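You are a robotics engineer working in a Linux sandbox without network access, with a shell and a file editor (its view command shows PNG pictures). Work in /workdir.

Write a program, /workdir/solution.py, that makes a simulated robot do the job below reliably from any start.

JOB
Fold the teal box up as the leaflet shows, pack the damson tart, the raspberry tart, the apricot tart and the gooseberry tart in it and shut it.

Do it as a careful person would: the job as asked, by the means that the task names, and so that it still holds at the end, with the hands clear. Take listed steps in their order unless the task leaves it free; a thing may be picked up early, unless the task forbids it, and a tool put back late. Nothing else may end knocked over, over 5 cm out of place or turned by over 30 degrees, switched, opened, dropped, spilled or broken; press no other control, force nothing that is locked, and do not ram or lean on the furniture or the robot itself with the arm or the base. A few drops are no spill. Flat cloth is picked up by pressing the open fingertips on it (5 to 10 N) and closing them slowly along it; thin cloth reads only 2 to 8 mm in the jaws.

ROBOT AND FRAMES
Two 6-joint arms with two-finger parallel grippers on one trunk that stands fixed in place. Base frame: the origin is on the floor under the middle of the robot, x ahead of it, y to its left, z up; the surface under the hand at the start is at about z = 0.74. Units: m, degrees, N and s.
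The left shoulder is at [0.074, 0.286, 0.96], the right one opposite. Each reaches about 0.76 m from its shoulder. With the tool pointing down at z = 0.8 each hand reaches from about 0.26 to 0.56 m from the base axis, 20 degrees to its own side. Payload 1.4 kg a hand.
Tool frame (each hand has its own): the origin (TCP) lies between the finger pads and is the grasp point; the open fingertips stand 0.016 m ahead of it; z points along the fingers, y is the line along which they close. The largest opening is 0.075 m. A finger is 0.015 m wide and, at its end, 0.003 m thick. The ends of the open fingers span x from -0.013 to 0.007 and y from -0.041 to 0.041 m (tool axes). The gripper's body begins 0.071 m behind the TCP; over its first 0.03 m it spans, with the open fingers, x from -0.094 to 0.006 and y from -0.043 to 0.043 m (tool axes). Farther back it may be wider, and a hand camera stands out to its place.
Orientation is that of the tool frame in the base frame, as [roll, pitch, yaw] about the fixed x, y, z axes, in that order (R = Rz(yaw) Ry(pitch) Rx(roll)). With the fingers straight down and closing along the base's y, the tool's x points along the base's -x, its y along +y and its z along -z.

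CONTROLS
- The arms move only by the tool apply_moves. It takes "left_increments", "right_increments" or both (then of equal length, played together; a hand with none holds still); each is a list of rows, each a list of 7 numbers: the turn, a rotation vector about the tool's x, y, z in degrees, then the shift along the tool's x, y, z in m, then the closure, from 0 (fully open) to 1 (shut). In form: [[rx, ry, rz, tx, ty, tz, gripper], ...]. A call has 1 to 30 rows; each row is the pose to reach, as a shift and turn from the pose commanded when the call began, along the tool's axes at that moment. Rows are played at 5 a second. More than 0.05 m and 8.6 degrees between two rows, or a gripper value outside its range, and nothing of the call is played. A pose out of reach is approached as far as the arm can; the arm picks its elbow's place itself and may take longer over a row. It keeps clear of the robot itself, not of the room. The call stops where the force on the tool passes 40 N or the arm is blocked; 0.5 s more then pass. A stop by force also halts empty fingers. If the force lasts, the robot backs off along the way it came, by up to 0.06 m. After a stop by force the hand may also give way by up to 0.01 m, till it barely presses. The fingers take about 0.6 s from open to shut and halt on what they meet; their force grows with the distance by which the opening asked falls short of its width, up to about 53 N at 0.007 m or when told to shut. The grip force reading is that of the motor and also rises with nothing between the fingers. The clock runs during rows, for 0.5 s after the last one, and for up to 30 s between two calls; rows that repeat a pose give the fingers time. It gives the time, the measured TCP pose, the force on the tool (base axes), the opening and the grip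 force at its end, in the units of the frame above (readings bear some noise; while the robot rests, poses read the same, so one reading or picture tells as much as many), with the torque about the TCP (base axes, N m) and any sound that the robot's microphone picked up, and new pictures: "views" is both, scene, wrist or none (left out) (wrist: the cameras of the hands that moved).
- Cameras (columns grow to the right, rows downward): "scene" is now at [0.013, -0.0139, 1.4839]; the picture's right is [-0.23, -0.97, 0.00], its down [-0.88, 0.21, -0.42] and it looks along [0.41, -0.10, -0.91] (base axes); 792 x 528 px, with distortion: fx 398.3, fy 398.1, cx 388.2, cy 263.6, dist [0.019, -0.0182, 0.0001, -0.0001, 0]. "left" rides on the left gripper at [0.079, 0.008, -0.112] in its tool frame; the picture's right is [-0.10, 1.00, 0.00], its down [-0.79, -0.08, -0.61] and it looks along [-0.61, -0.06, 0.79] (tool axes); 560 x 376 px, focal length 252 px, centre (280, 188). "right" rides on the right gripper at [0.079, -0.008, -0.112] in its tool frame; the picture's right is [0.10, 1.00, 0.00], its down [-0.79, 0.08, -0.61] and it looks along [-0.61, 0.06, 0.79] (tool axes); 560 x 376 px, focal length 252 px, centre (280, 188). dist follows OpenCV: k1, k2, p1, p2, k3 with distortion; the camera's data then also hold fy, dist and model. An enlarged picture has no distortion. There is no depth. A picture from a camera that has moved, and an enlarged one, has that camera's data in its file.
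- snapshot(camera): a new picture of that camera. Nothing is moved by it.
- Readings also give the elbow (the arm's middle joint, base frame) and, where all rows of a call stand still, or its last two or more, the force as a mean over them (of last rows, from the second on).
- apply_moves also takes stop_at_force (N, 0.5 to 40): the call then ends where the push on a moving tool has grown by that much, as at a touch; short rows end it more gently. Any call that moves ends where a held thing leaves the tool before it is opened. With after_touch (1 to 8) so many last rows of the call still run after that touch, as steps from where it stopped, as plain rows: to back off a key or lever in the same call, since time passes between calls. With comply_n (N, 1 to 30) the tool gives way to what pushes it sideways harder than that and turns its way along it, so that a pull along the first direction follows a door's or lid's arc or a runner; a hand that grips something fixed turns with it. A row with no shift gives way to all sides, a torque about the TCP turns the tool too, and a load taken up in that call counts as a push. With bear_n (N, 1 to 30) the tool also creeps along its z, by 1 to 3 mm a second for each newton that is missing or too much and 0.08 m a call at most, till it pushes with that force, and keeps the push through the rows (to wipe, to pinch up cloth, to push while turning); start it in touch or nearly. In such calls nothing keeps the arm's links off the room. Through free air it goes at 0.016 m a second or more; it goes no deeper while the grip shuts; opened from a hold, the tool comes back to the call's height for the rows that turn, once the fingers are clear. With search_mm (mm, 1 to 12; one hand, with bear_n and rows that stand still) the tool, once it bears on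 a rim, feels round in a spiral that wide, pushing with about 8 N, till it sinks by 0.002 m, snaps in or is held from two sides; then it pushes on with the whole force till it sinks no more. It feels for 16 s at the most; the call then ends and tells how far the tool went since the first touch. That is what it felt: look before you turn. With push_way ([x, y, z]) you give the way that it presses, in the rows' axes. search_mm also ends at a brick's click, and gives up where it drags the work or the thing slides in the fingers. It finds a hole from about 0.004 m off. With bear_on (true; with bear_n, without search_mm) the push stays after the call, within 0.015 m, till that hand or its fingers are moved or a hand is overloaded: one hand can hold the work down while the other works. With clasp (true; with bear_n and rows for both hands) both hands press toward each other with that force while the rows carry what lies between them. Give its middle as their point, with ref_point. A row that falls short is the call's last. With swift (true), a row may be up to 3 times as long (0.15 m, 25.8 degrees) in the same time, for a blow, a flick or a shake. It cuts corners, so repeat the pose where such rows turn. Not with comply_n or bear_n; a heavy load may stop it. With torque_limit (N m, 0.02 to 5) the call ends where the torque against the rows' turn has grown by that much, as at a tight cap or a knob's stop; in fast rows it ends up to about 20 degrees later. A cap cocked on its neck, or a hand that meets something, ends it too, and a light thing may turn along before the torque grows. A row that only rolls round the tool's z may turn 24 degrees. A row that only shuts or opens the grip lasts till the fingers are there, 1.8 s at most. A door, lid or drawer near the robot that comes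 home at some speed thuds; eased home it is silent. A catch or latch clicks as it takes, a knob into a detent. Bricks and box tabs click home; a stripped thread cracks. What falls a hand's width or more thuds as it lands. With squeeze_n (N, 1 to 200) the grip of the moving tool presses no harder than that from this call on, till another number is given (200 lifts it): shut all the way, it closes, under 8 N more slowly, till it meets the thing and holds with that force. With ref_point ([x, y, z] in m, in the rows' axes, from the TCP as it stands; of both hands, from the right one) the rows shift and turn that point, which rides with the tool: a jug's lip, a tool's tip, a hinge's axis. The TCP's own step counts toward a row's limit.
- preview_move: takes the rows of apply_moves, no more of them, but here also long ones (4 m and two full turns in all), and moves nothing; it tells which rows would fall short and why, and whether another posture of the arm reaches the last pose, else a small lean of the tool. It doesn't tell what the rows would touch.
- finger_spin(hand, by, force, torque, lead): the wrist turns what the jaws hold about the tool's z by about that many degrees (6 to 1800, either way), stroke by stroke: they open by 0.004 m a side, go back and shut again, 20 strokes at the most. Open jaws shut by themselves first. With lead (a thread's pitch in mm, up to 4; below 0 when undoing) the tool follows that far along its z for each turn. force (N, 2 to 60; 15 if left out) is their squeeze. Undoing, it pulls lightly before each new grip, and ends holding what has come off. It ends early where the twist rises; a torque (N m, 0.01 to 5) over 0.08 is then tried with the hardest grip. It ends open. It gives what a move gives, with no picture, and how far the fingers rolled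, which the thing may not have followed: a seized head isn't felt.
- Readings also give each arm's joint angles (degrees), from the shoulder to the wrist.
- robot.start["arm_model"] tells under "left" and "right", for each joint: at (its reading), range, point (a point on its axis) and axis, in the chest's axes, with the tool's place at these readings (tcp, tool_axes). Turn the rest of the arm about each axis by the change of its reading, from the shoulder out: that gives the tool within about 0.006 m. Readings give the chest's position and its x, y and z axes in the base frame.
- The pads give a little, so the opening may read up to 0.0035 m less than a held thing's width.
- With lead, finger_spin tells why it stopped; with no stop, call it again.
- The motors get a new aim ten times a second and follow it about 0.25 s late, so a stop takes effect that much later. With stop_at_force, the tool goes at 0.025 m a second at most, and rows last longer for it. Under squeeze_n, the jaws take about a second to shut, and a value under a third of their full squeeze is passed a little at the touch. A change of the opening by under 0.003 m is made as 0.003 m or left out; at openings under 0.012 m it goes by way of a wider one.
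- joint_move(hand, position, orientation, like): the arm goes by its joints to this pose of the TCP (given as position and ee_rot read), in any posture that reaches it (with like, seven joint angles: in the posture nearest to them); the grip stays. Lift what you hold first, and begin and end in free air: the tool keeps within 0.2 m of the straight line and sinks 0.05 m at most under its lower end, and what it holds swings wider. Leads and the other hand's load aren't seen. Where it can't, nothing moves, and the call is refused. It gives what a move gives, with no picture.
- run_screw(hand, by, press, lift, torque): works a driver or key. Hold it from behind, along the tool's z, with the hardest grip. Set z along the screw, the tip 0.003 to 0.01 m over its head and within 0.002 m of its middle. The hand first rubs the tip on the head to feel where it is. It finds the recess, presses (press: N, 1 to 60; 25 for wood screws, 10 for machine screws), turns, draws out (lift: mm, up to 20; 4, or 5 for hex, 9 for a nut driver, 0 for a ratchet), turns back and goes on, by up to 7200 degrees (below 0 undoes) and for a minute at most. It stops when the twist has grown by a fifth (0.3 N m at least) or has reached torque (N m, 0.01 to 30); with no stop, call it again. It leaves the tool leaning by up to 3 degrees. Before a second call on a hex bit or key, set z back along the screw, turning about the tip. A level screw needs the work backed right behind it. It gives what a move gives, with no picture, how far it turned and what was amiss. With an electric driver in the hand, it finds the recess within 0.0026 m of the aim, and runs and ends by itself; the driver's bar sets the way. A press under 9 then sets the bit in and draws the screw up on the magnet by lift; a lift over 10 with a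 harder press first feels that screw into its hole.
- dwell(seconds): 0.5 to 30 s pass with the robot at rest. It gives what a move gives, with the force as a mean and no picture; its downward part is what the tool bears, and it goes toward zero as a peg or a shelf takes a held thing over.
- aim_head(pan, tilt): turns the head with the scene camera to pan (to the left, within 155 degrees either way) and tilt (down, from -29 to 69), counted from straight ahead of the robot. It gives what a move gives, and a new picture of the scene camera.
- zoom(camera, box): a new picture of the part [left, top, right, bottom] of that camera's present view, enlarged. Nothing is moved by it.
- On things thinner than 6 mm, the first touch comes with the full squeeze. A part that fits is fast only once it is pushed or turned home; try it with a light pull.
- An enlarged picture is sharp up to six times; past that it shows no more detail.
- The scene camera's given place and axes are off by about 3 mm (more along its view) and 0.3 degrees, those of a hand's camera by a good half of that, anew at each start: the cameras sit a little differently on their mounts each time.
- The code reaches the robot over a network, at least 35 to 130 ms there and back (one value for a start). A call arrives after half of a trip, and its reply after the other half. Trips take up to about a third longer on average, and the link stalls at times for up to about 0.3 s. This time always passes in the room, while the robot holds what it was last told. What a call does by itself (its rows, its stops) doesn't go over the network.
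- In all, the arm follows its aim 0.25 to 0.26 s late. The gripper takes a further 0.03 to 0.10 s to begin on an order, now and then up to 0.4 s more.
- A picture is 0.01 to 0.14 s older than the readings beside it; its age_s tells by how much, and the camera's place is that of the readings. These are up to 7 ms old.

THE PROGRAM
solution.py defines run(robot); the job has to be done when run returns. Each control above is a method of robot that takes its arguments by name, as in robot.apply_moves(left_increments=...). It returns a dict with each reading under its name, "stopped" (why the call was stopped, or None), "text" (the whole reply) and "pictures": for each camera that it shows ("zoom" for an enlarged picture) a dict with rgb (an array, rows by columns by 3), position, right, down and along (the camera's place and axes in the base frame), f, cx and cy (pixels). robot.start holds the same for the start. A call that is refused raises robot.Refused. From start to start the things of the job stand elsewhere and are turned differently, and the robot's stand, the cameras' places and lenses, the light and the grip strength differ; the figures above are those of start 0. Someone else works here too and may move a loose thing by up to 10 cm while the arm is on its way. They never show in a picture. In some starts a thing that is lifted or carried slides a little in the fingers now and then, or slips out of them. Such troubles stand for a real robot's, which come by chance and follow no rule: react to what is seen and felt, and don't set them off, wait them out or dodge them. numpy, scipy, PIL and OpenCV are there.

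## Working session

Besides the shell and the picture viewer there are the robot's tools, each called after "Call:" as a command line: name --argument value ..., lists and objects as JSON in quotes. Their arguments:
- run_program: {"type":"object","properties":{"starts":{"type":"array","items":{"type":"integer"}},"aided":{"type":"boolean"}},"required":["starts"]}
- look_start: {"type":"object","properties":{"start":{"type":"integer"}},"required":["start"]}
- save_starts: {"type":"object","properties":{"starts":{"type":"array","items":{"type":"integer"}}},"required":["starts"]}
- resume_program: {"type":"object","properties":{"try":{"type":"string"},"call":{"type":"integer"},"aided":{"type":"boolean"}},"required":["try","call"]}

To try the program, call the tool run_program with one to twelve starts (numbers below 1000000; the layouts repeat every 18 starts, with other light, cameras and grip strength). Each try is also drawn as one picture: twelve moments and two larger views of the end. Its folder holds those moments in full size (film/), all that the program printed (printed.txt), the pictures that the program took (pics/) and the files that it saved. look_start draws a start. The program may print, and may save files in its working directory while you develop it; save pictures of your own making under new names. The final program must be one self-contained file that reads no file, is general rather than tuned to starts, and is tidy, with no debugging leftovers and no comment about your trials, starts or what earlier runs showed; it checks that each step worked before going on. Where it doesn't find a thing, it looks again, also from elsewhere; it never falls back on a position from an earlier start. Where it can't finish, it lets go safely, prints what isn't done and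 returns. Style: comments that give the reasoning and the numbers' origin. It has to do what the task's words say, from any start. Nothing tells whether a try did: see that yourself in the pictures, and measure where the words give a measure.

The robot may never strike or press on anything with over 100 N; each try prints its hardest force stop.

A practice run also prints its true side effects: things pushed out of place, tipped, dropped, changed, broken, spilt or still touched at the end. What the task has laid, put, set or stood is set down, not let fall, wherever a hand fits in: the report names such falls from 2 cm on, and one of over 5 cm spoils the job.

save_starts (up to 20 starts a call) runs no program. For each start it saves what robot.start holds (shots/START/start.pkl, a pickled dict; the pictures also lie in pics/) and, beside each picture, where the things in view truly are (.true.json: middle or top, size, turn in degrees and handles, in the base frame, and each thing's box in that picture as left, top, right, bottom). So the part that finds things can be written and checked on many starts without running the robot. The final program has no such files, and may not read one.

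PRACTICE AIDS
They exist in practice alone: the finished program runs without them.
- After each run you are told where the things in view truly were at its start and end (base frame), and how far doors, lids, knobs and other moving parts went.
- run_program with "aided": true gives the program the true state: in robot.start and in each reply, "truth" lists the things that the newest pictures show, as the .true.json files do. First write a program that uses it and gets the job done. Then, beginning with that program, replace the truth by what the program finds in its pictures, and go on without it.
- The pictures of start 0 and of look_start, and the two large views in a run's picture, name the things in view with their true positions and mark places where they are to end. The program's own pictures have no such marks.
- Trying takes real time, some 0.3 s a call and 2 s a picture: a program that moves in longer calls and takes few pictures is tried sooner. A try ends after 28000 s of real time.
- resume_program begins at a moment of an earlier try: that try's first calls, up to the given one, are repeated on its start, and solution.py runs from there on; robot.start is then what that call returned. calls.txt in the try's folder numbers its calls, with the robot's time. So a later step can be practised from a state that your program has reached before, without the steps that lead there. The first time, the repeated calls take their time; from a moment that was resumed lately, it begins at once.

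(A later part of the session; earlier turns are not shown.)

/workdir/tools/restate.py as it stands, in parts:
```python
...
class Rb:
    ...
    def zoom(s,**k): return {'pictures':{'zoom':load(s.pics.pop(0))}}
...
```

View /tmp/a.png

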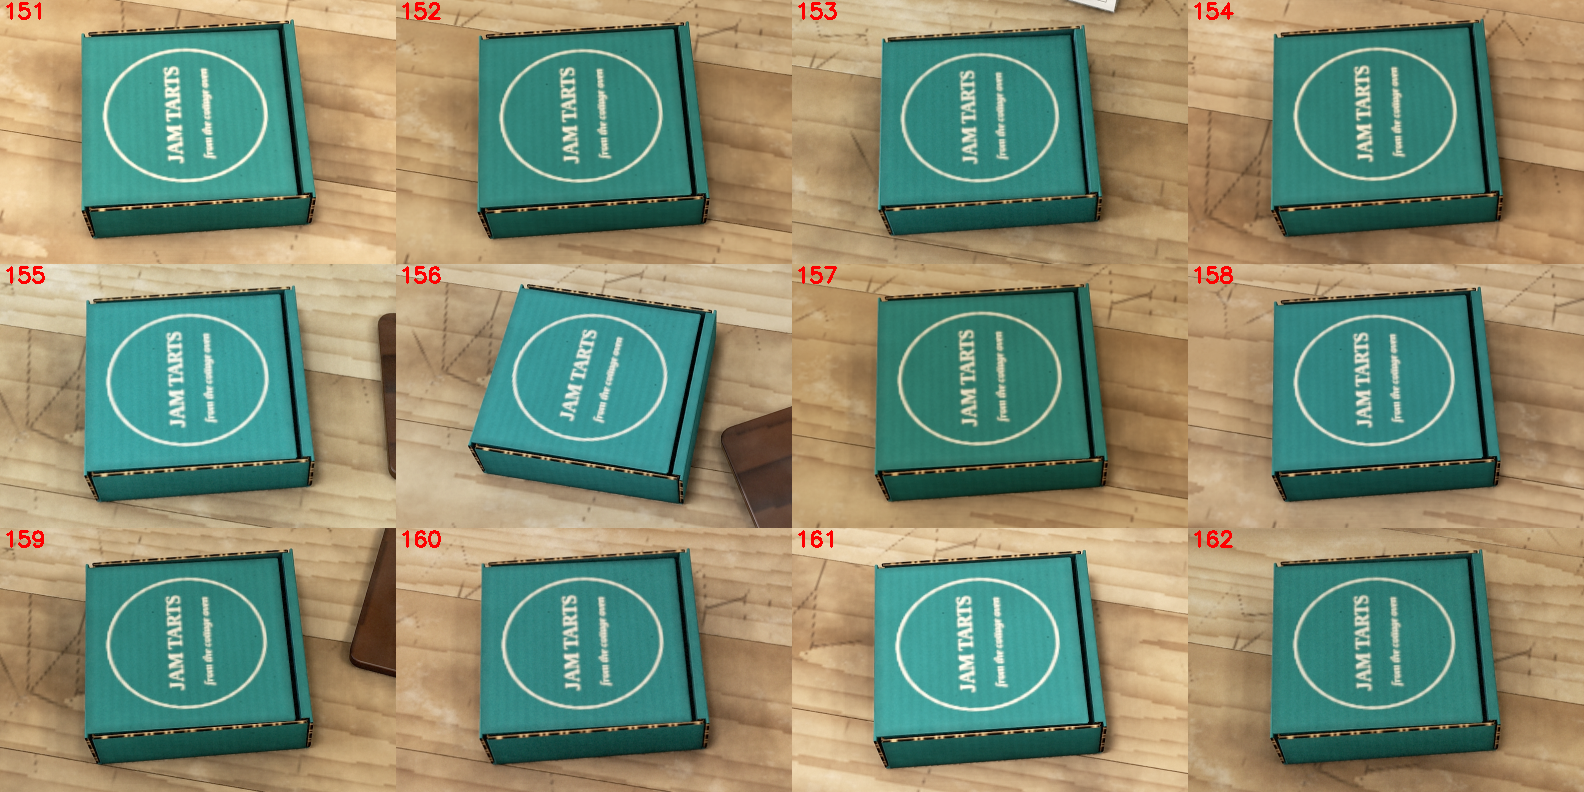

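```bash
cd /workdir && cat > tools/mont.py <<'E'
import sys,glob,cv2,numpy as np
# usage: mont.py RUN_startN:call,call ...
ims=[]
for a in sys.argv[1:]:
    d,cs=a.split(':')
    calls=[int(l.split()[0]) for l in open('/workdir/runs/%s/calls.txt'%d) if 'zoom' in l]
    files=sorted(glob.glob('/workdir/runs/%s/pics/*zoom.png'%d),key=lambda f:int(f.split('/')[-1].split('_')[0]))
    assert len(calls)==len(files),(len(calls),len(files))
    for c in cs.split(','):
        im=cv2.resize(cv2.imread(files[calls.index(int(c))]),(396,264),interpolation=cv2.INTER_AREA); im=(255*(im/255.)**0.75).astype(np.uint8); cv2.putText(im,d.split('start')[1]+'#'+c,(3,18),0,.7,(0,0,255),2); ims.append(im)
while len(ims)%4: ims.append(0*ims[0])
cv2.imwrite('/tmp/a.png',np.vstack([np.hstack(ims[i:i+4]) for i in range(0,len(ims),4)])); print('ok')
E
python3 tools/mont.py 138_start158:329,342,355,396,408 138_start159:389,402,415,428,752 138_start152:292,590
```

```text
ok
```

View /tmp/a.png

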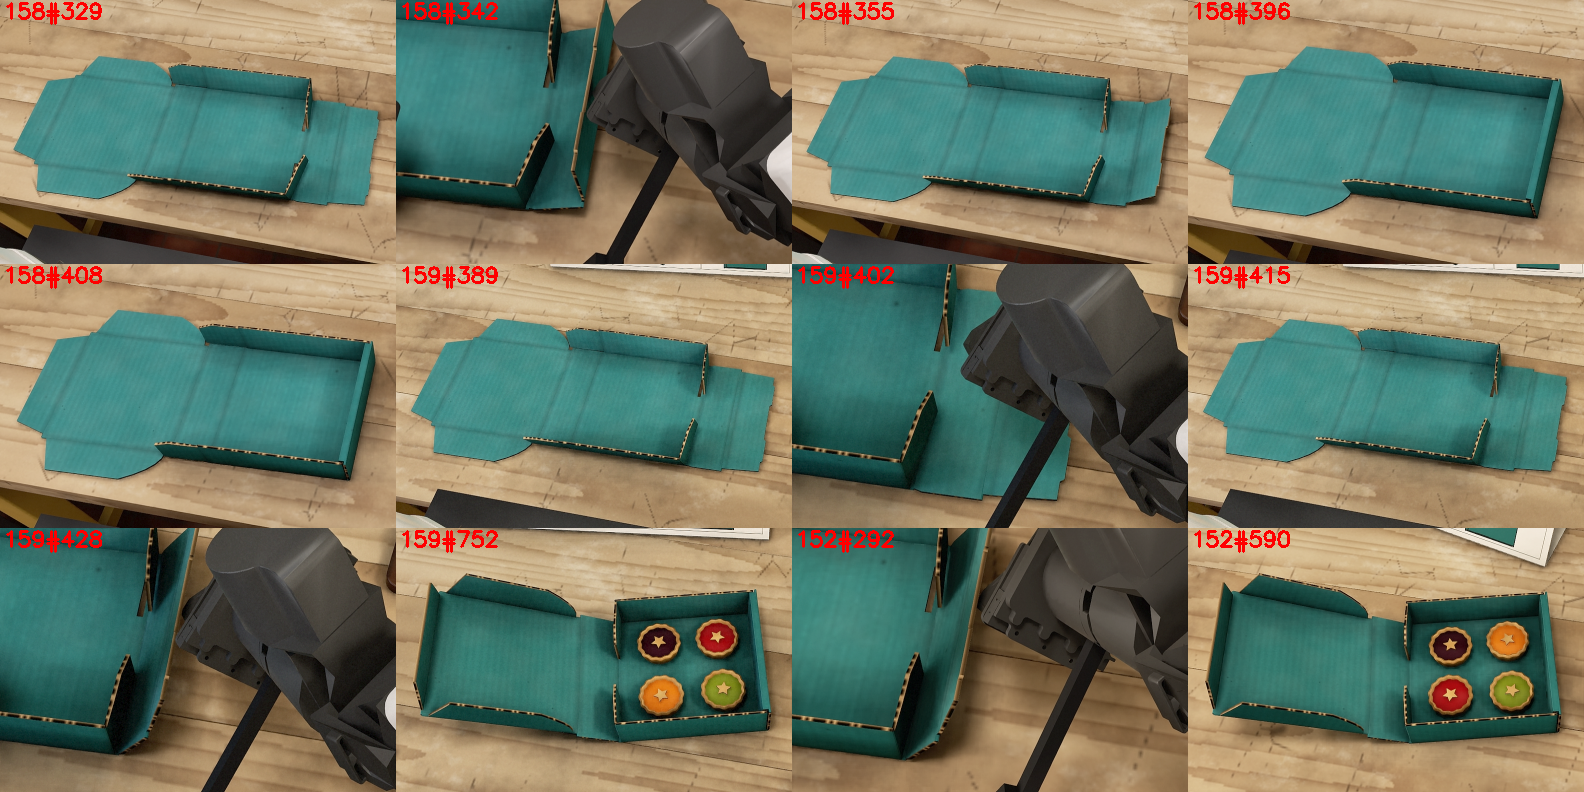

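```bash
cd /workdir; sed -n '/def arrange/,/def shift/p' steps.py; md5sum solution.py
```

```text
    def arrange(self, stations, *lots, content=5.0):
        """Plans for some lots of paths. The box stays where it is, unless it would lie much better near a station.

        It is slid by a wall. Until one stands up within reach, it is dragged under a fingertip, which can't turn it.
        """
        shape, flat = dict(self.angles), max(self.angles["sideL"], self.angles["sideR"]) < 12
        for shifts in range(4):
            here = self.footing(self.box) > -15 and self.choose(self.box, lots, 1)
            if merit(here) >= content - 3 * (shifts + flat):
                return here
            goal, there = self.place_for(None if flat else stations, lots)
            if merit(here) >= there - 2 - 2 * shifts or here and np.abs(difference(goal, self.box) * (1, 1, 1, 3, 3, 3)).max() < 7:
                break
            if flat or not any(self.shift(goal, paths, self.handle) for paths in self.grips()):
                if not flat:
                    goal = self.angles["front"] < 80 and self.place_for(None, [carrying(self.angles, [Frame()])])[0]
                if not (goal and np.linalg.norm(goal.p - self.box.p) > 12 and self.shift(goal, dragging, self.drag)):
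                    break
            self.look()
            if any(abs(self.angles[name] - shape[name]) > 7 for name in PANELS):
                raise Failed("the box has changed its shape on the way")
        if here := self.choose(self.box, lots, 0):
            return here
        raise Failed("there is no place where the hands can get at the box")

    def shift(self, goal, paths, slide):
fef6499e4822aac3bd40db6bcfa1c83f  solution.py
```

Call:
run_program --starts '[163,164,165,166,167,168,169,170,171,172,173,174]'

```text
start 163: the program ran to its end; ended at 1551 s after 649 calls; force stops 0; side effects: none; picture: runs/139_start163/film.png
truly, at the start (base frame, m): teal box middle [0.476, 0.154, 0.741], turned -13.0 degrees; damson tart middle [0.311, -0.085, 0.761], turned -101.0 degrees; teal box inside top [0.476, 0.156, 0.743], turned -13.0 degrees; raspberry tart middle [0.295, -0.167, 0.761], turned -78.0 degrees; apricot tart middle [0.4, -0.103, 0.761], turned -55.0 degrees; gooseberry tart middle [0.383, -0.185, 0.761], turned -32.0 degrees; teal box left side middle [0.373, 0.177, 0.741], turned to 0.0 degrees (shut 90.0, open 0.0); teal box left front ear middle [0.348, 0.067, 0.741], turned to -0.0 degrees (shut 90.0, open 0.0); teal box left back ear middle [0.397, 0.285, 0.741], turned to 0.0 degrees (shut 90.0, open 0.0); teal box front wall middle [0.451, 0.046, 0.741], turned to -0.0 degrees (shut 90.0, open 0.0); teal box back wall middle [0.5, 0.262, 0.741], turned to -0.0 degrees (shut 90.0, open 0.0); teal box wall top middle [0.445, 0.019, 0.741], turned to -0.0 degrees (shut 90.0, open 0.0); cooling board middle [0.347, -0.135, 0.746], turned -101.0 degrees; teal box inner wall middle [0.44, -0.007, 0.741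], turned to 0.0 degrees (shut 90.0, open 0.0); teal box left lid wing middle [0.43, 0.389, 0.741], turned to 0.0 degrees (shut 90.0, open 0.0); teal box right side middle [0.579, 0.131, 0.741], turned to 0.0 degrees (shut 90.0, open 0.0)
truly, at the end (base frame, m): teal box middle [0.423, 0.146, 0.741], turned 15.0 degrees; damson tart middle [0.449, 0.192, 0.752], turned -145.0 degrees; teal box inside top [0.423, 0.148, 0.743], turned 15.0 degrees; apricot tart middle [0.379, 0.171, 0.752], turned -26.0 degrees; gooseberry tart middle [0.399, 0.103, 0.752], turned -47.0 degrees
truly, parts that move: teal box left side turns from 90 (shut) to 0 (open) degrees: 0 at the start, 0 to 132.3 on the way, 89.5 at the end; teal box left front ear turns from 90 (shut) to 0 (open) degrees: -0 at the start, -0.4 to 148 on the way, 89.6 at the end; teal box left back ear turns from 90 (shut) to 0 (open) degrees: 0 at the start, -0.2 to 149.7 on the way, 89.4 at the end; teal box front wall turns from 90 (shut) to 0 (open) degrees: -0 at the start, -0 to 91 on the way, 89.4 at the end; teal box back wall turns from 90 (shut) to 0 (open) degrees: -0 at the start, -0.9 to 90.5 on the way, 87.5 at the end; teal box wall top turns from 90 (shut) to 0 (open) degrees: -0 at the start, -0 to 97 on the way, 87.3 at the end; teal box inner wall turns from 90 (shut) to 0 (open) degrees: 0 at the start, 0 to 103.5 on the way, 91.8 at the end; teal box left lid wing turns from 90 (shut) to 0 (open) degrees: 0 at the start, 0 to 148 on the way, 87.8 at the end
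The box is folded, packed and shut.

start 164: the program ran to its end; ended at 1497 s after 614 calls; force stops 0; side effects: none; picture: runs/139_start164/film.png
truly, at the start (base frame, m): teal box middle [0.435, 0.058, 0.741], turned 6.0 degrees; damson tart middle [0.435, -0.321, 0.761], turned -39.0 degrees; teal box inside top [0.435, 0.06, 0.743], turned 6.0 degrees; raspberry tart middle [0.501, -0.374, 0.761], turned -16.0 degrees; apricot tart middle [0.492, -0.251, 0.761], turned 7.0 degrees; gooseberry tart middle [0.557, -0.304, 0.761], turned 30.0 degrees; teal box left side middle [0.33, 0.048, 0.741], turned to 0.0 degrees (shut 90.0, open 0.0); teal box left front ear middle [0.341, -0.064, 0.741], turned to -0.0 degrees (shut 90.0, open 0.0); teal box left back ear middle [0.319, 0.158, 0.741], turned to 0.0 degrees (shut 90.0, open 0.0); teal box front wall middle [0.446, -0.052, 0.741], turned to -0.0 degrees (shut 90.0, open 0.0); teal box wall top middle [0.448, -0.079, 0.741], turned to -0.0 degrees (shut 90.0, open 0.0); cooling board middle [0.496, -0.312, 0.746], turned -39.0 degrees; teal box inner wall middle [0.451, -0.106, 0.741], turned to 0.0 degrees (shut 90.0, open 0.0); teal box back wall middle [0.424, 0.169, 0.741], turned to -0.0 degrees (shut 90.0, open 0.0); teal box left lid wing middle [0.319, 0.268, 0.741], turned to 0.0 degrees (shut 90.0, open 0.0); teal box right side middle [0.54, 0.069, 0.741], turned to 0.0 degrees (shut 90.0, open 0.0)
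truly, at the end (base frame, m): teal box middle [0.424, 0.137, 0.741], turned 15.0 degrees; damson tart middle [0.451, 0.181, 0.752], turned -24.0 degrees; raspberry tart middle [0.469, 0.114, 0.752], turned -31.0 degrees; apricot tart middle [0.381, 0.163, 0.752], turned 22.0 degrees; gooseberry tart middle [0.4, 0.096, 0.752], turned 135.0 degrees
truly, parts that move: teal box left side turns from 90 (shut) to 0 (open) degrees: 0 at the start, 0 to 133 on the way, 89.6 at the end; teal box left front ear turns from 90 (shut) to 0 (open) degrees: -0 at the start, -0.3 to 147.9 on the way, 89.6 at the end; teal box left back ear turns from 90 (shut) to 0 (open) degrees: 0 at the start, -0.1 to 149.7 on the way, 89.4 at the end; teal box front wall turns from 90 (shut) to 0 (open) degrees: -0 at the start, -0 to 90.8 on the way, 89.4 at the end; teal box wall top turns from 90 (shut) to 0 (open) degrees: -0 at the start, -0 to 97.3 on the way, 87.5 at the end; teal box inner wall turns from 90 (shut) to 0 (open) degrees: 0 at the start, 0 to 105.9 on the way, 91.7 at the end; teal box back wall turns from 90 (shut) to 0 (open) degrees: -0 at the start, -0.5 to 90.5 on the way, 87.5 at the end; teal box left lid wing turns from 90 (shut) to 0 (open) degrees: 0 at the start, 0 to 148.6 on the way, 87.8 at the end
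The box is folded, packed and shut.

start 165: the program ran to its end; ended at 1730 s after 678 calls; force stops 0; side effects: none; picture: runs/139_start165/film.png
truly, at the start (base frame, m): teal box middle [0.518, 0.296, 0.741], turned -12.0 degrees; damson tart middle [0.489, -0.148, 0.761], turned 27.0 degrees; raspberry tart middle [0.564, -0.11, 0.761], turned 50.0 degrees; apricot tart middle [0.449, -0.068, 0.761], turned 73.0 degrees; gooseberry tart middle [0.524, -0.03, 0.761], turned 96.0 degrees; teal box left front ear middle [0.391, 0.209, 0.741], turned to -0.0 degrees (shut 90.0, open 0.0); teal box inner wall middle [0.483, 0.135, 0.741], turned to 0.0 degrees (shut 90.0, open 0.0); teal box wall top middle [0.489, 0.161, 0.741], turned to -0.0 degrees (shut 90.0, open 0.0); teal box front wall middle [0.495, 0.188, 0.741], turned to -0.0 degrees (shut 90.0, open 0.0); teal box left side middle [0.415, 0.318, 0.741], turned to 0.0 degrees (shut 90.0, open 0.0); teal box right front ear middle [0.598, 0.164, 0.741], turned to -0.0 degrees (shut 90.0, open 0.0); teal box left back ear middle [0.438, 0.426, 0.741], turned to 0.0 degrees (shut 90.0, open 0.0); cooling board middle [0.507, -0.089, 0.746], turned 27.0 degrees; teal box right side middle [0.621, 0.274, 0.741], turned to 0.0 degrees (shut 90.0, open 0.0); teal box back wall middle [0.541, 0.404, 0.741], turned to -0.0 degrees (shut 90.0, open 0.0)
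truly, at the end (base frame, m): teal box middle [0.435, 0.13, 0.741], turned 16.0 degrees; damson tart middle [0.456, 0.173, 0.752], turned 27.0 degrees; teal box inside top [0.434, 0.131, 0.743], turned 16.0 degrees; apricot tart middle [0.388, 0.153, 0.752], turned 88.0 degrees
truly, parts that move: teal box left front ear turns from 90 (shut) to 0 (open) degrees: -0 at the start, -0.2 to 149.4 on the way, 89.6 at the end; teal box inner wall turns from 90 (shut) to 0 (open) degrees: 0 at the start, 0 to 106.7 on the way, 93.2 at the end; teal box wall top turns from 90 (shut) to 0 (open) degrees: -0 at the start, -0 to 97.7 on the way, 85.9 at the end; teal box front wall turns from 90 (shut) to 0 (open) degrees: -0 at the start, -0 to 91.2 on the way, 89.4 at the end; teal box left side turns from 90 (shut) to 0 (open) degrees: 0 at the start, 0 to 132.9 on the way, 89.9 at the end; teal box right front ear turns from 90 (shut) to 0 (open) degrees: -0 at the start, -0.1 to 147 on the way, 89.6 at the end; teal box left back ear turns from 90 (shut) to 0 (open) degrees: 0 at the start, -0.5 to 149.4 on the way, 89.4 at the end; teal box right side turns from 90 (shut) to 0 (open) degrees: 0 at the start, 0 to 133.7 on the way, 89.4 at the end
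folding the wings and the flap: the left hand lost its hold
The box is folded, packed and shut.

start 166: the program ran to its end; ended at 1605 s after 653 calls; force stops 0; side effects: none; picture: runs/139_start166/film.png
truly, at the start (base frame, m): teal box middle [0.325, 0.297, 0.741], turned 14.0 degrees; damson tart middle [0.512, -0.078, 0.761], turned -174.0 degrees; teal box inside top [0.324, 0.298, 0.743], turned 14.0 degrees; raspberry tart middle [0.429, -0.087, 0.761], turned -151.0 degrees; apricot tart middle [0.522, -0.167, 0.761], turned -128.0 degrees; gooseberry tart middle [0.438, -0.176, 0.761], turned -105.0 degrees; teal box left front ear middle [0.25, 0.162, 0.741], turned to -0.0 degrees (shut 90.0, open 0.0); teal box wall top middle [0.358, 0.163, 0.741], turned to -0.0 degrees (shut 90.0, open 0.0); teal box inner wall middle [0.365, 0.137, 0.741], turned to 0.0 degrees (shut 90.0, open 0.0); teal box front wall middle [0.352, 0.189, 0.741], turned to -0.0 degrees (shut 90.0, open 0.0); teal box left side middle [0.222, 0.271, 0.741], turned to 0.0 degrees (shut 90.0, open 0.0); teal box right front ear middle [0.454, 0.214, 0.741], turned to -0.0 degrees (shut 90.0, open 0.0); cooling board middle [0.475, -0.127, 0.746], turned -174.0 degrees; teal box right side middle [0.427, 0.323, 0.741], turned to 0.0 degrees (shut 90.0, open 0.0); teal box left back ear middle [0.195, 0.378, 0.741], turned to 0.0 degrees (shut 90.0, open 0.0); teal box back wall middle [0.297, 0.404, 0.741], turned to -0.0 degrees (shut 90.0, open 0.0)
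truly, at the end (base frame, m): teal box middle [0.421, 0.148, 0.741], turned 15.0 degrees; damson tart middle [0.443, 0.191, 0.752], turned -174.0 degrees; teal box inside top [0.421, 0.149, 0.743], turned 15.0 degrees; raspberry tart middle [0.464, 0.124, 0.752], turned -166.0 degrees; apricot tart middle [0.378, 0.174, 0.752], turned -98.0 degrees; gooseberry tart middle [0.4, 0.101, 0.752], turned -1.0 degrees; wooden peg middle [0.301, -0.92, 0.748], turned -75.0 degrees
truly, parts that move: teal box left front ear turns from 90 (shut) to 0 (open) degrees: -0 at the start, -1.5 to 147.6 on the way, 89.6 at the end; teal box wall top turns from 90 (shut) to 0 (open) degrees: -0 at the start, -0 to 94.4 on the way, 84.6 at the end; teal box inner wall turns from 90 (shut) to 0 (open) degrees: 0 at the start, 0 to 106.1 on the way, 94.5 at the end; teal box front wall turns from 90 (shut) to 0 (open) degrees: -0 at the start, -0 to 91 on the way, 89.4 at the end; teal box left side turns from 90 (shut) to 0 (open) degrees: 0 at the start, 0 to 130.9 on the way, 89.5 at the end; teal box right front ear turns from 90 (shut) to 0 (open) degrees: -0 at the start, -0 to 146.5 on the way, 89.6 at the end; teal box right side turns from 90 (shut) to 0 (open) degrees: 0 at the start, 0 to 133.3 on the way, 89.6 at the end; teal box left back ear turns from 90 (shut) to 0 (open) degrees: 0 at the start, -0.2 to 149.2 on the way, 89.5 at the end
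The box is folded, packed and shut.

start 167: the program ran to its end; ended at 1547 s after 623 calls; force stops 0; side effects: none; picture: runs/139_start167/film.png
truly, at the start (base frame, m): teal box middle [0.426, 0.081, 0.741], turned -25.0 degrees; damson tart middle [0.359, -0.348, 0.761], turned 38.0 degrees; teal box inside top [0.427, 0.083, 0.743], turned -25.0 degrees; raspberry tart middle [0.425, -0.296, 0.761], turned 61.0 degrees; apricot tart middle [0.304, -0.276, 0.761], turned 84.0 degrees; gooseberry tart middle [0.37, -0.225, 0.761], turned 107.0 degrees; teal box left front ear middle [0.283, 0.024, 0.741], turned to -0.0 degrees (shut 90.0, open 0.0); teal box left side middle [0.331, 0.126, 0.741], turned to 0.0 degrees (shut 90.0, open 0.0); teal box front wall middle [0.38, -0.019, 0.741], turned to -0.0 degrees (shut 90.0, open 0.0); teal box wall top middle [0.368, -0.044, 0.741], turned to -0.0 degrees (shut 90.0, open 0.0); teal box inner wall middle [0.357, -0.069, 0.741], turned to 0.0 degrees (shut 90.0, open 0.0); cooling board middle [0.364, -0.286, 0.746], turned 38.0 degrees; teal box right front ear middle [0.475, -0.065, 0.741], turned to -0.0 degrees (shut 90.0, open 0.0); teal box left back ear middle [0.377, 0.226, 0.741], turned to 0.0 degrees (shut 90.0, open 0.0); teal box right side middle [0.522, 0.037, 0.741], turned to 0.0 degrees (shut 90.0, open 0.0); teal box back wall middle [0.473, 0.182, 0.741], turned to -0.0 degrees (shut 90.0, open 0.0)
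truly, at the end (base frame, m): teal box middle [0.422, 0.13, 0.741], turned 14.0 degrees; damson tart middle [0.447, 0.172, 0.752], turned 37.0 degrees; raspberry tart middle [0.464, 0.106, 0.752], turned 45.0 degrees; apricot tart middle [0.38, 0.155, 0.752], turned 83.0 degrees; gooseberry tart middle [0.399, 0.085, 0.752], turned -150.0 degrees
truly, parts that move: teal box left front ear turns from 90 (shut) to 0 (open) degrees: -0 at the start, -0.7 to 145.6 on the way, 89.6 at the end; teal box left side turns from 90 (shut) to 0 (open) degrees: 0 at the start, 0 to 132.2 on the way, 89.6 at the end; teal box front wall turns from 90 (shut) to 0 (open) degrees: -0 at the start, -0 to 90.7 on the way, 89.4 at the end; teal box wall top turns from 90 (shut) to 0 (open) degrees: -0 at the start, -0 to 97.4 on the way, 87.7 at the end; teal box inner wall turns from 90 (shut) to 0 (open) degrees: 0 at the start, 0 to 104.3 on the way, 91.4 at the end; teal box right front ear turns from 90 (shut) to 0 (open) degrees: -0 at the start, -0.1 to 144.6 on the way, 89.6 at the end; teal box left back ear turns from 90 (shut) to 0 (open) degrees: 0 at the start, -0.7 to 149.4 on the way, 89.4 at the end; teal box right side turns from 90 (shut) to 0 (open) degrees: 0 at the start, 0 to 133.8 on the way, 89.2 at the end
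The box is folded, packed and shut.

start 168: the program ran to its end; ended at 1478 s after 615 calls; force stops 0; side effects: none; picture: runs/139_start168/film.png
truly, at the start (base frame, m): teal box middle [0.347, 0.221, 0.741], turned -36.0 degrees; damson tart middle [0.572, -0.27, 0.761], turned 91.0 degrees; teal box inside top [0.348, 0.222, 0.743], turned -36.0 degrees; raspberry tart middle [0.57, -0.186, 0.761], turned 114.0 degrees; apricot tart middle [0.482, -0.272, 0.761], turned 137.0 degrees; gooseberry tart middle [0.48, -0.188, 0.761], turned 160.0 degrees; teal box inner wall middle [0.249, 0.088, 0.741], turned to 0.0 degrees (shut 90.0, open 0.0); teal box wall top middle [0.265, 0.109, 0.741], turned to -0.0 degrees (shut 90.0, open 0.0); teal box front wall middle [0.282, 0.132, 0.741], turned to -0.0 degrees (shut 90.0, open 0.0); teal box right front ear middle [0.366, 0.068, 0.741], turned to -0.0 degrees (shut 90.0, open 0.0); teal box left front ear middle [0.195, 0.193, 0.741], turned to -0.0 degrees (shut 90.0, open 0.0); teal box right side middle [0.432, 0.158, 0.741], turned to 0.0 degrees (shut 90.0, open 0.0); cooling board middle [0.526, -0.229, 0.746], turned 91.0 degrees; teal box left side middle [0.262, 0.283, 0.741], turned to 0.0 degrees (shut 90.0, open 0.0); teal box back wall middle [0.413, 0.31, 0.741], turned to -0.0 degrees (shut 90.0, open 0.0); teal box right back ear middle [0.497, 0.247, 0.741], turned to 0.0 degrees (shut 90.0, open 0.0)
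truly, at the end (base frame, m): teal box middle [0.426, 0.144, 0.741], turned 15.0 degrees; damson tart middle [0.456, 0.192, 0.752], turned 91.0 degrees; teal box inside top [0.425, 0.146, 0.743], turned 15.0 degrees; apricot tart middle [0.381, 0.171, 0.752], turned 146.0 degrees; gooseberry tart middle [0.401, 0.101, 0.752], turned -96.0 degrees
truly, parts that move: teal box inner wall turns from 90 (shut) to 0 (open) degrees: 0 at the start, 0 to 104.5 on the way, 92.9 at the end; teal box wall top turns from 90 (shut) to 0 (open) degrees: -0 at the start, -0 to 97 on the way, 86.2 at the end; teal box front wall turns from 90 (shut) to 0 (open) degrees: -0 at the start, -0 to 91.1 on the way, 89.4 at the end; teal box right front ear turns from 90 (shut) to 0 (open) degrees: -0 at the start, -0 to 147.6 on the way, 89.6 at the end; teal box left front ear turns from 90 (shut) to 0 (open) degrees: -0 at the start, -0.6 to 146.3 on the way, 89.6 at the end; teal box right side turns from 90 (shut) to 0 (open) degrees: 0 at the start, 0 to 134.2 on the way, 89.3 at the end; teal box left side turns from 90 (shut) to 0 (open) degrees: 0 at the start, 0 to 133.3 on the way, 89.4 at the end; teal box back wall turns from 90 (shut) to 0 (open) degrees: -0 at the start, -0.4 to 90.5 on the way, 87.4 at the end
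packing the apricot tart: the apricot tart has been moved
The box is folded, packed and shut.

start 169: the program ran to its end; ended at 1622 s after 669 calls; force stops 0; side effects: none; picture: runs/139_start169/film.png
truly, at the start (base frame, m): teal box middle [0.488, 0.114, 0.741], turned -16.0 degrees; damson tart middle [0.429, -0.376, 0.761], turned 12.0 degrees; teal box inside top [0.489, 0.116, 0.743], turned -16.0 degrees; raspberry tart middle [0.511, -0.358, 0.761], turned 35.0 degrees; apricot tart middle [0.41, -0.288, 0.761], turned 58.0 degrees; gooseberry tart middle [0.492, -0.27, 0.761], turned 81.0 degrees; teal box left front ear middle [0.356, 0.035, 0.741], turned to -0.0 degrees (shut 90.0, open 0.0); teal box left side middle [0.387, 0.143, 0.741], turned to 0.0 degrees (shut 90.0, open 0.0); teal box wall top middle [0.45, -0.019, 0.741], turned to -0.0 degrees (shut 90.0, open 0.0); teal box front wall middle [0.458, 0.008, 0.741], turned to -0.0 degrees (shut 90.0, open 0.0); teal box inner wall middle [0.443, -0.045, 0.741], turned to 0.0 degrees (shut 90.0, open 0.0); teal box left back ear middle [0.417, 0.249, 0.741], turned to 0.0 degrees (shut 90.0, open 0.0); teal box right front ear middle [0.559, -0.023, 0.741], turned to -0.0 degrees (shut 90.0, open 0.0); teal box back wall middle [0.518, 0.221, 0.741], turned to -0.0 degrees (shut 90.0, open 0.0); teal box right side middle [0.59, 0.085, 0.741], turned to 0.0 degrees (shut 90.0, open 0.0); cooling board middle [0.46, -0.323, 0.746], turned 12.0 degrees
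truly, at the end (base frame, m): teal box middle [0.43, 0.128, 0.741], turned 14.0 degrees; damson tart middle [0.454, 0.171, 0.752], turned 27.0 degrees; teal box inside top [0.43, 0.13, 0.743], turned 14.0 degrees; raspberry tart middle [0.471, 0.103, 0.752], turned 20.0 degrees; apricot tart middle [0.386, 0.154, 0.752], turned 74.0 degrees; gooseberry tart middle [0.403, 0.084, 0.752], turned 126.0 degrees
truly, parts that move: teal box left front ear turns from 90 (shut) to 0 (open) degrees: -0 at the start, -0.7 to 148.5 on the way, 89.6 at the end; teal box left side turns from 90 (shut) to 0 (open) degrees: 0 at the start, 0 to 132.1 on the way, 89.8 at the end; teal box wall top turns from 90 (shut) to 0 (open) degrees: -0 at the start, -0 to 97 on the way, 85.9 at the end; teal box front wall turns from 90 (shut) to 0 (open) degrees: -0 at the start, -0 to 91 on the way, 89.4 at the end; teal box inner wall turns from 90 (shut) to 0 (open) degrees: 0 at the start, 0 to 104.6 on the way, 93.2 at the end; teal box left back ear turns from 90 (shut) to 0 (open) degrees: 0 at the start, 0 to 149.7 on the way, 89.4 at the end; teal box right front ear turns from 90 (shut) to 0 (open) degrees: -0 at the start, -0.1 to 149.5 on the way, 89.6 at the end; teal box back wall turns from 90 (shut) to 0 (open) degrees: -0 at the start, -1.4 to 90.5 on the way, 87.4 at the end
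The box is folded, packed and shut.

start 170: the program ran to its end; ended at 1502 s after 610 calls; force stops 0; side effects: none; picture: runs/139_start170/film.png
truly, at the start (base frame, m): teal box middle [0.388, 0.035, 0.741], turned -2.0 degrees; damson tart middle [0.526, -0.325, 0.761], turned -32.0 degrees; teal box inside top [0.388, 0.037, 0.743], turned -2.0 degrees; raspberry tart middle [0.598, -0.369, 0.761], turned -9.0 degrees; apricot tart middle [0.574, -0.248, 0.761], turned 14.0 degrees; gooseberry tart middle [0.645, -0.293, 0.761], turned 37.0 degrees; teal box left side middle [0.282, 0.039, 0.741], turned to 0.0 degrees (shut 90.0, open 0.0); teal box left back ear middle [0.286, 0.149, 0.741], turned to 0.0 degrees (shut 90.0, open 0.0); teal box left front ear middle [0.278, -0.074, 0.741], turned to -0.0 degrees (shut 90.0, open 0.0); teal box back wall middle [0.391, 0.146, 0.741], turned to -0.0 degrees (shut 90.0, open 0.0); teal box front wall middle [0.384, -0.076, 0.741], turned to -0.0 degrees (shut 90.0, open 0.0); teal box wall top middle [0.383, -0.103, 0.741], turned to -0.0 degrees (shut 90.0, open 0.0); teal box inner wall middle [0.382, -0.13, 0.741], turned to 0.0 degrees (shut 90.0, open 0.0); teal box left lid wing middle [0.3, 0.258, 0.741], turned to 0.0 degrees (shut 90.0, open 0.0); teal box right side middle [0.493, 0.031, 0.741], turned to 0.0 degrees (shut 90.0, open 0.0); teal box lid middle [0.395, 0.251, 0.741], turned to 0.0 degrees (shut 90.0, open 0.0)
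truly, at the end (base frame, m): teal box middle [0.418, 0.145, 0.741], turned 15.0 degrees; damson tart middle [0.444, 0.189, 0.752], turned -17.0 degrees; raspberry tart middle [0.375, 0.17, 0.752], turned 6.0 degrees; gooseberry tart middle [0.396, 0.101, 0.752], turned 23.0 degrees
truly, parts that move: teal box left side turns from 90 (shut) to 0 (open) degrees: 0 at the start, 0 to 132.4 on the way, 89.3 at the end; teal box left back ear turns from 90 (shut) to 0 (open) degrees: 0 at the start, -0.5 to 149.4 on the way, 89.4 at the end; teal box left front ear turns from 90 (shut) to 0 (open) degrees: -0 at the start, -0.7 to 148.5 on the way, 89.6 at the end; teal box back wall turns from 90 (shut) to 0 (open) degrees: -0 at the start, -1.1 to 90.5 on the way, 87.4 at the end; teal box front wall turns from 90 (shut) to 0 (open) degrees: -0 at the start, -0 to 90.9 on the way, 89.4 at the end; teal box wall top turns from 90 (shut) to 0 (open) degrees: -0 at the start, -0 to 97.1 on the way, 87 at the end; teal box inner wall turns from 90 (shut) to 0 (open) degrees: 0 at the start, 0 to 105 on the way, 92.1 at the end; teal box left lid wing turns from 90 (shut) to 0 (open) degrees: 0 at the start, 0 to 147.8 on the way, 87.8 at the end
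The box is folded, packed and shut.

start 171: the program ran to its end; ended at 1543 s after 627 calls; force stops 0; side effects: none; picture: runs/139_start171/film.png
truly, at the start (base frame, m): teal box middle [0.341, 0.189, 0.741], turned 35.0 degrees; damson tart middle [0.388, -0.19, 0.761], turned -64.0 degrees; teal box inside top [0.34, 0.191, 0.743], turned 35.0 degrees; raspberry tart middle [0.424, -0.266, 0.761], turned -41.0 degrees; apricot tart middle [0.469, -0.151, 0.761], turned -18.0 degrees; gooseberry tart middle [0.505, -0.227, 0.761], turned 5.0 degrees; teal box left front ear middle [0.318, 0.037, 0.741], turned to -0.0 degrees (shut 90.0, open 0.0); teal box front wall middle [0.404, 0.098, 0.741], turned to -0.0 degrees (shut 90.0, open 0.0); cooling board middle [0.446, -0.209, 0.746], turned -64.0 degrees; teal box left side middle [0.254, 0.129, 0.741], turned to 0.0 degrees (shut 90.0, open 0.0); teal box wall top middle [0.42, 0.076, 0.741], turned to -0.0 degrees (shut 90.0, open 0.0); teal box inner wall middle [0.435, 0.053, 0.741], turned to 0.0 degrees (shut 90.0, open 0.0); teal box right front ear middle [0.492, 0.157, 0.741], turned to -0.0 degrees (shut 90.0, open 0.0); teal box left back ear middle [0.192, 0.22, 0.741], turned to 0.0 degrees (shut 90.0, open 0.0); teal box right side middle [0.428, 0.249, 0.741], turned to -0.0 degrees (shut 90.0, open 0.0); teal box back wall middle [0.278, 0.28, 0.741], turned to -0.0 degrees (shut 90.0, open 0.0)
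truly, at the end (base frame, m): teal box middle [0.418, 0.138, 0.741], turned 15.0 degrees; damson tart middle [0.442, 0.18, 0.752], turned -49.0 degrees; teal box inside top [0.418, 0.139, 0.743], turned 15.0 degrees; raspberry tart middle [0.374, 0.162, 0.752], turned -25.0 degrees; apricot tart middle [0.46, 0.115, 0.752], turned -32.0 degrees; gooseberry tart middle [0.393, 0.095, 0.752], turned 50.0 degrees
truly, parts that move: teal box left front ear turns from 90 (shut) to 0 (open) degrees: -0 at the start, -0.6 to 149.3 on the way, 89.6 at the end; teal box front wall turns from 90 (shut) to 0 (open) degrees: -0 at the start, -0 to 91 on the way, 89.4 at the end; teal box left side turns from 90 (shut) to 0 (open) degrees: 0 at the start, 0 to 133.5 on the way, 89.6 at the end; teal box wall top turns from 90 (shut) to 0 (open) degrees: -0 at the start, -0 to 97.6 on the way, 85.8 at the end; teal box inner wall turns from 90 (shut) to 0 (open) degrees: 0 at the start, 0 to 105.3 on the way, 93.3 at the end; teal box right front ear turns from 90 (shut) to 0 (open) degrees: -0 at the start, -0.2 to 143.7 on the way, 89.6 at the end; teal box left back ear turns from 90 (shut) to 0 (open) degrees: 0 at the start, -0.2 to 149.6 on the way, 89.4 at the end; teal box right side turns from 90 (shut) to 0 (open) degrees: -0 at the start, -0 to 132.9 on the way, 90.1 at the end
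The box is folded, packed and shut.

start 172: the program ran to its end; ended at 1727 s after 663 calls; force stops 0; side effects: none; picture: runs/139_start172/film.png
truly, at the start (base frame, m): teal box middle [0.314, 0.326, 0.741], turned 19.0 degrees; damson tart middle [0.358, -0.183, 0.761], turned -18.0 degrees; teal box inside top [0.314, 0.327, 0.743], turned 19.0 degrees; raspberry tart middle [0.438, -0.21, 0.761], turned 5.0 degrees; apricot tart middle [0.387, -0.098, 0.761], turned 28.0 degrees; gooseberry tart middle [0.467, -0.124, 0.761], turned 51.0 degrees; teal box left front ear middle [0.251, 0.185, 0.741], turned to -0.0 degrees (shut 90.0, open 0.0); teal box inner wall middle [0.367, 0.169, 0.741], turned to 0.0 degrees (shut 90.0, open 0.0); teal box wall top middle [0.359, 0.195, 0.741], turned to -0.0 degrees (shut 90.0, open 0.0); teal box front wall middle [0.35, 0.221, 0.741], turned to -0.0 degrees (shut 90.0, open 0.0); cooling board middle [0.412, -0.154, 0.746], turned -18.0 degrees; teal box left side middle [0.214, 0.291, 0.741], turned to 0.0 degrees (shut 90.0, open 0.0); teal box right front ear middle [0.45, 0.253, 0.741], turned to -0.0 degrees (shut 90.0, open 0.0); teal box right side middle [0.414, 0.36, 0.741], turned to 0.0 degrees (shut 90.0, open 0.0); teal box left back ear middle [0.179, 0.396, 0.741], turned to 0.0 degrees (shut 90.0, open 0.0); teal box back wall middle [0.278, 0.43, 0.741], turned to -0.0 degrees (shut 90.0, open 0.0)
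truly, at the end (base frame, m): teal box middle [0.423, 0.135, 0.741], turned 14.0 degrees; damson tart middle [0.45, 0.179, 0.752], turned -4.0 degrees; teal box inside top [0.422, 0.137, 0.743], turned 14.0 degrees; raspberry tart middle [0.466, 0.112, 0.752], turned -11.0 degrees; apricot tart middle [0.379, 0.161, 0.752], turned 42.0 degrees; gooseberry tart middle [0.395, 0.092, 0.752], turned 95.0 degrees; wooden peg middle [0.25, -0.92, 0.748], turned -75.0 degrees; peg tin middle [0.39, -0.88, 0.765], turned -90.0 degrees
truly, parts that move: teal box left front ear turns from 90 (shut) to 0 (open) degrees: -0 at the start, -0.6 to 146.8 on the way, 89.6 at the end; teal box inner wall turns from 90 (shut) to 0 (open) degrees: 0 at the start, 0 to 106.9 on the way, 91.9 at the end; teal box wall top turns from 90 (shut) to 0 (open) degrees: -0 at the start, -0 to 97.7 on the way, 87.3 at the end; teal box front wall turns from 90 (shut) to 0 (open) degrees: -0 at the start, -0 to 90.8 on the way, 89.4 at the end; teal box left side turns from 90 (shut) to 0 (open) degrees: 0 at the start, 0 to 133.2 on the way, 89.4 at the end; teal box right front ear turns from 90 (shut) to 0 (open) degrees: -0 at the start, -0 to 147.8 on the way, 89.6 at the end; teal box right side turns from 90 (shut) to 0 (open) degrees: 0 at the start, 0 to 134.2 on the way, 89.9 at the end; teal box left back ear turns from 90 (shut) to 0 (open) degrees: 0 at the start, -0.1 to 149.4 on the way, 89.4 at the end
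The box is folded, packed and shut.

start 173: the program ran to its end; ended at 1635 s after 678 calls; force stops 2, the hardest at 54 N; side effects: none; picture: runs/139_start173/film.png
truly, at the start (base frame, m): teal box middle [0.344, 0.268, 0.741], turned -15.0 degrees; damson tart middle [0.503, -0.049, 0.761], turned -169.0 degrees; teal box inside top [0.344, 0.27, 0.743], turned -15.0 degrees; raspberry tart middle [0.421, -0.064, 0.761], turned -146.0 degrees; apricot tart middle [0.52, -0.137, 0.761], turned -123.0 degrees; gooseberry tart middle [0.437, -0.153, 0.761], turned -100.0 degrees; teal box wall top middle [0.309, 0.135, 0.741], turned to -0.0 degrees (shut 90.0, open 0.0); teal box front wall middle [0.316, 0.161, 0.741], turned to -0.0 degrees (shut 90.0, open 0.0); teal box inner wall middle [0.302, 0.109, 0.741], turned to 0.0 degrees (shut 90.0, open 0.0); teal box left front ear middle [0.213, 0.186, 0.741], turned to -0.0 degrees (shut 90.0, open 0.0); teal box right front ear middle [0.417, 0.132, 0.741], turned to -0.0 degrees (shut 90.0, open 0.0); teal box left side middle [0.242, 0.295, 0.741], turned to 0.0 degrees (shut 90.0, open 0.0); teal box right side middle [0.446, 0.241, 0.741], turned to 0.0 degrees (shut 90.0, open 0.0); teal box back wall middle [0.372, 0.375, 0.741], turned to -0.0 degrees (shut 90.0, open 0.0); teal box left back ear middle [0.27, 0.402, 0.741], turned to 0.0 degrees (shut 90.0, open 0.0); teal box right back ear middle [0.474, 0.348, 0.741], turned to 0.0 degrees (shut 90.0, open 0.0)
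truly, at the end (base frame, m): teal box middle [0.423, 0.142, 0.741], turned 15.0 degrees; damson tart middle [0.451, 0.186, 0.752], turned -154.0 degrees; teal box inside top [0.423, 0.144, 0.743], turned 15.0 degrees; raspberry tart middle [0.467, 0.116, 0.752], turned -161.0 degrees; apricot tart middle [0.382, 0.167, 0.752], turned -108.0 degrees; gooseberry tart middle [0.399, 0.099, 0.752], turned -56.0 degrees; wooden peg middle [0.301, -0.92, 0.748], turned -75.0 degrees
truly, parts that move: teal box wall top turns from 90 (shut) to 0 (open) degrees: -0 at the start, -0 to 97.3 on the way, 86.3 at the end; teal box front wall turns from 90 (shut) to 0 (open) degrees: -0 at the start, -0 to 91 on the way, 89.4 at the end; teal box inner wall turns from 90 (shut) to 0 (open) degrees: 0 at the start, 0 to 104.5 on the way, 92.8 at the end; teal box left front ear turns from 90 (shut) to 0 (open) degrees: -0 at the start, -0.4 to 149.7 on the way, 89.6 at the end; teal box right front ear turns from 90 (shut) to 0 (open) degrees: -0 at the start, -0.7 to 146.8 on the way, 89.6 at the end; teal box left side turns from 90 (shut) to 0 (open) degrees: 0 at the start, -0.1 to 132.1 on the way, 89.3 at the end; teal box right side turns from 90 (shut) to 0 (open) degrees: 0 at the start, 0 to 133.2 on the way, 89.3 at the end; teal box back wall turns from 90 (shut) to 0 (open) degrees: -0 at the start, -0.3 to 90.5 on the way, 87.4 at the end
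The box is folded, packed and shut.

start 174: the program ran to its end; ended at 1559 s after 619 calls; force stops 2, the hardest at 59 N; side effects: none; picture: runs/139_start174/film.png
truly, at the start (base frame, m): teal box middle [0.434, 0.338, 0.741], turned -5.0 degrees; damson tart middle [0.392, 0.015, 0.761], turned -149.0 degrees; teal box inside top [0.434, 0.34, 0.743], turned -5.0 degrees; raspberry tart middle [0.319, -0.028, 0.761], turned -126.0 degrees; apricot tart middle [0.438, -0.063, 0.761], turned -103.0 degrees; gooseberry tart middle [0.365, -0.105, 0.761], turned -80.0 degrees; teal box left front ear middle [0.319, 0.235, 0.741], turned to -0.0 degrees (shut 90.0, open 0.0); cooling board middle [0.379, -0.045, 0.746], turned -149.0 degrees; teal box front wall middle [0.424, 0.228, 0.741], turned to -0.0 degrees (shut 90.0, open 0.0); teal box wall top middle [0.421, 0.2, 0.741], turned to -0.0 degrees (shut 90.0, open 0.0); teal box left side middle [0.329, 0.347, 0.741], turned to 0.0 degrees (shut 90.0, open 0.0); teal box inner wall middle [0.419, 0.173, 0.741], turned to 0.0 degrees (shut 90.0, open 0.0); teal box right front ear middle [0.529, 0.216, 0.741], turned to -0.0 degrees (shut 90.0, open 0.0); teal box left back ear middle [0.339, 0.457, 0.741], turned to 0.0 degrees (shut 90.0, open 0.0); teal box right side middle [0.539, 0.328, 0.741], turned to 0.0 degrees (shut 90.0, open 0.0); teal box back wall middle [0.444, 0.448, 0.741], turned to -0.0 degrees (shut 90.0, open 0.0)
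truly, at the end (base frame, m): teal box middle [0.399, 0.192, 0.741], turned 15.0 degrees; damson tart middle [0.425, 0.232, 0.752], turned -135.0 degrees; teal box inside top [0.399, 0.193, 0.743], turned 15.0 degrees; raspberry tart middle [0.358, 0.215, 0.752], turned -142.0 degrees; apricot tart middle [0.444, 0.164, 0.752], turned -29.0 degrees; gooseberry tart middle [0.375, 0.147, 0.752], turned -96.0 degrees; wooden peg middle [0.351, -0.87, 0.748], turned -75.0 degrees
truly, parts that move: teal box left front ear turns from 90 (shut) to 0 (open) degrees: -0 at the start, -1 to 148.8 on the way, 89.6 at the end; teal box front wall turns from 90 (shut) to 0 (open) degrees: -0 at the start, -0 to 90.9 on the way, 89.4 at the end; teal box wall top turns from 90 (shut) to 0 (open) degrees: -0 at the start, -0 to 97.3 on the way, 85.9 at the end; teal box left side turns from 90 (shut) to 0 (open) degrees: 0 at the start, 0 to 132.7 on the way, 89.7 at the end; teal box inner wall turns from 90 (shut) to 0 (open) degrees: 0 at the start, 0 to 107 on the way, 93.2 at the end; teal box right front ear turns from 90 (shut) to 0 (open) degrees: -0 at the start, -0.8 to 146.7 on the way, 89.6 at the end; teal box left back ear turns from 90 (shut) to 0 (open) degrees: 0 at the start, 0 to 149.7 on the way, 89.4 at the end; teal box right side turns from 90 (shut) to 0 (open) degrees: 0 at the start, 0 to 133.6 on the way, 89.6 at the end
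raising the sides: the left hand met something
The box is folded, packed and shut.
```

```bash
cd /workdir
cat > tools/ends2.py <<'E'
import sys,glob,cv2,numpy as np
# the last look before the lid is shut, and the last of all
ims=[]
for d in sorted(glob.glob('/workdir/runs/%s_*'%sys.argv[1]),key=lambda d:int(d.split('start')[1])):
    fs=sorted(glob.glob(d+'/pics/*zoom.png'),key=lambda f:int(f.split('/')[-1].split('_')[0]))
    for f in (fs[-4],fs[-1]):
        im=cv2.resize(cv2.imread(f),(270,180),interpolation=cv2.INTER_AREA); im=(255*(im/255.)**0.75).astype(np.uint8); cv2.putText(im,d.split('start')[1],(3,18),0,.7,(0,0,255),2); ims.append(im)
while len(ims)%6: ims.append(0*ims[0])
cv2.imwrite('/tmp/a.png',np.vstack([np.hstack(ims[i:i+6]) for i in range(0,len(ims),6)]))
E
python3 tools/ends2.py 139; grep -iv "zoom\|dwell" runs/139_start173/calls.txt | grep -i "stop" | cut -c1-200; grep -i "stop" runs/139_start174/calls.txt | cut -c1-200; sed -n 100,110p runs/139_start174/calls.txt | cut -c1-150
```

```text
100 170.4 s apply_moves
101 170.5 s zoom
102 173.6 s apply_moves
103 175.9 s apply_moves
104 181.7 s apply_moves
105 184.2 s apply_moves
106 186.2 s apply_moves
107 187.8 s apply_moves
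108 194.4 s apply_moves
109 195.2 s joint_move
110 195.3 s zoom
```

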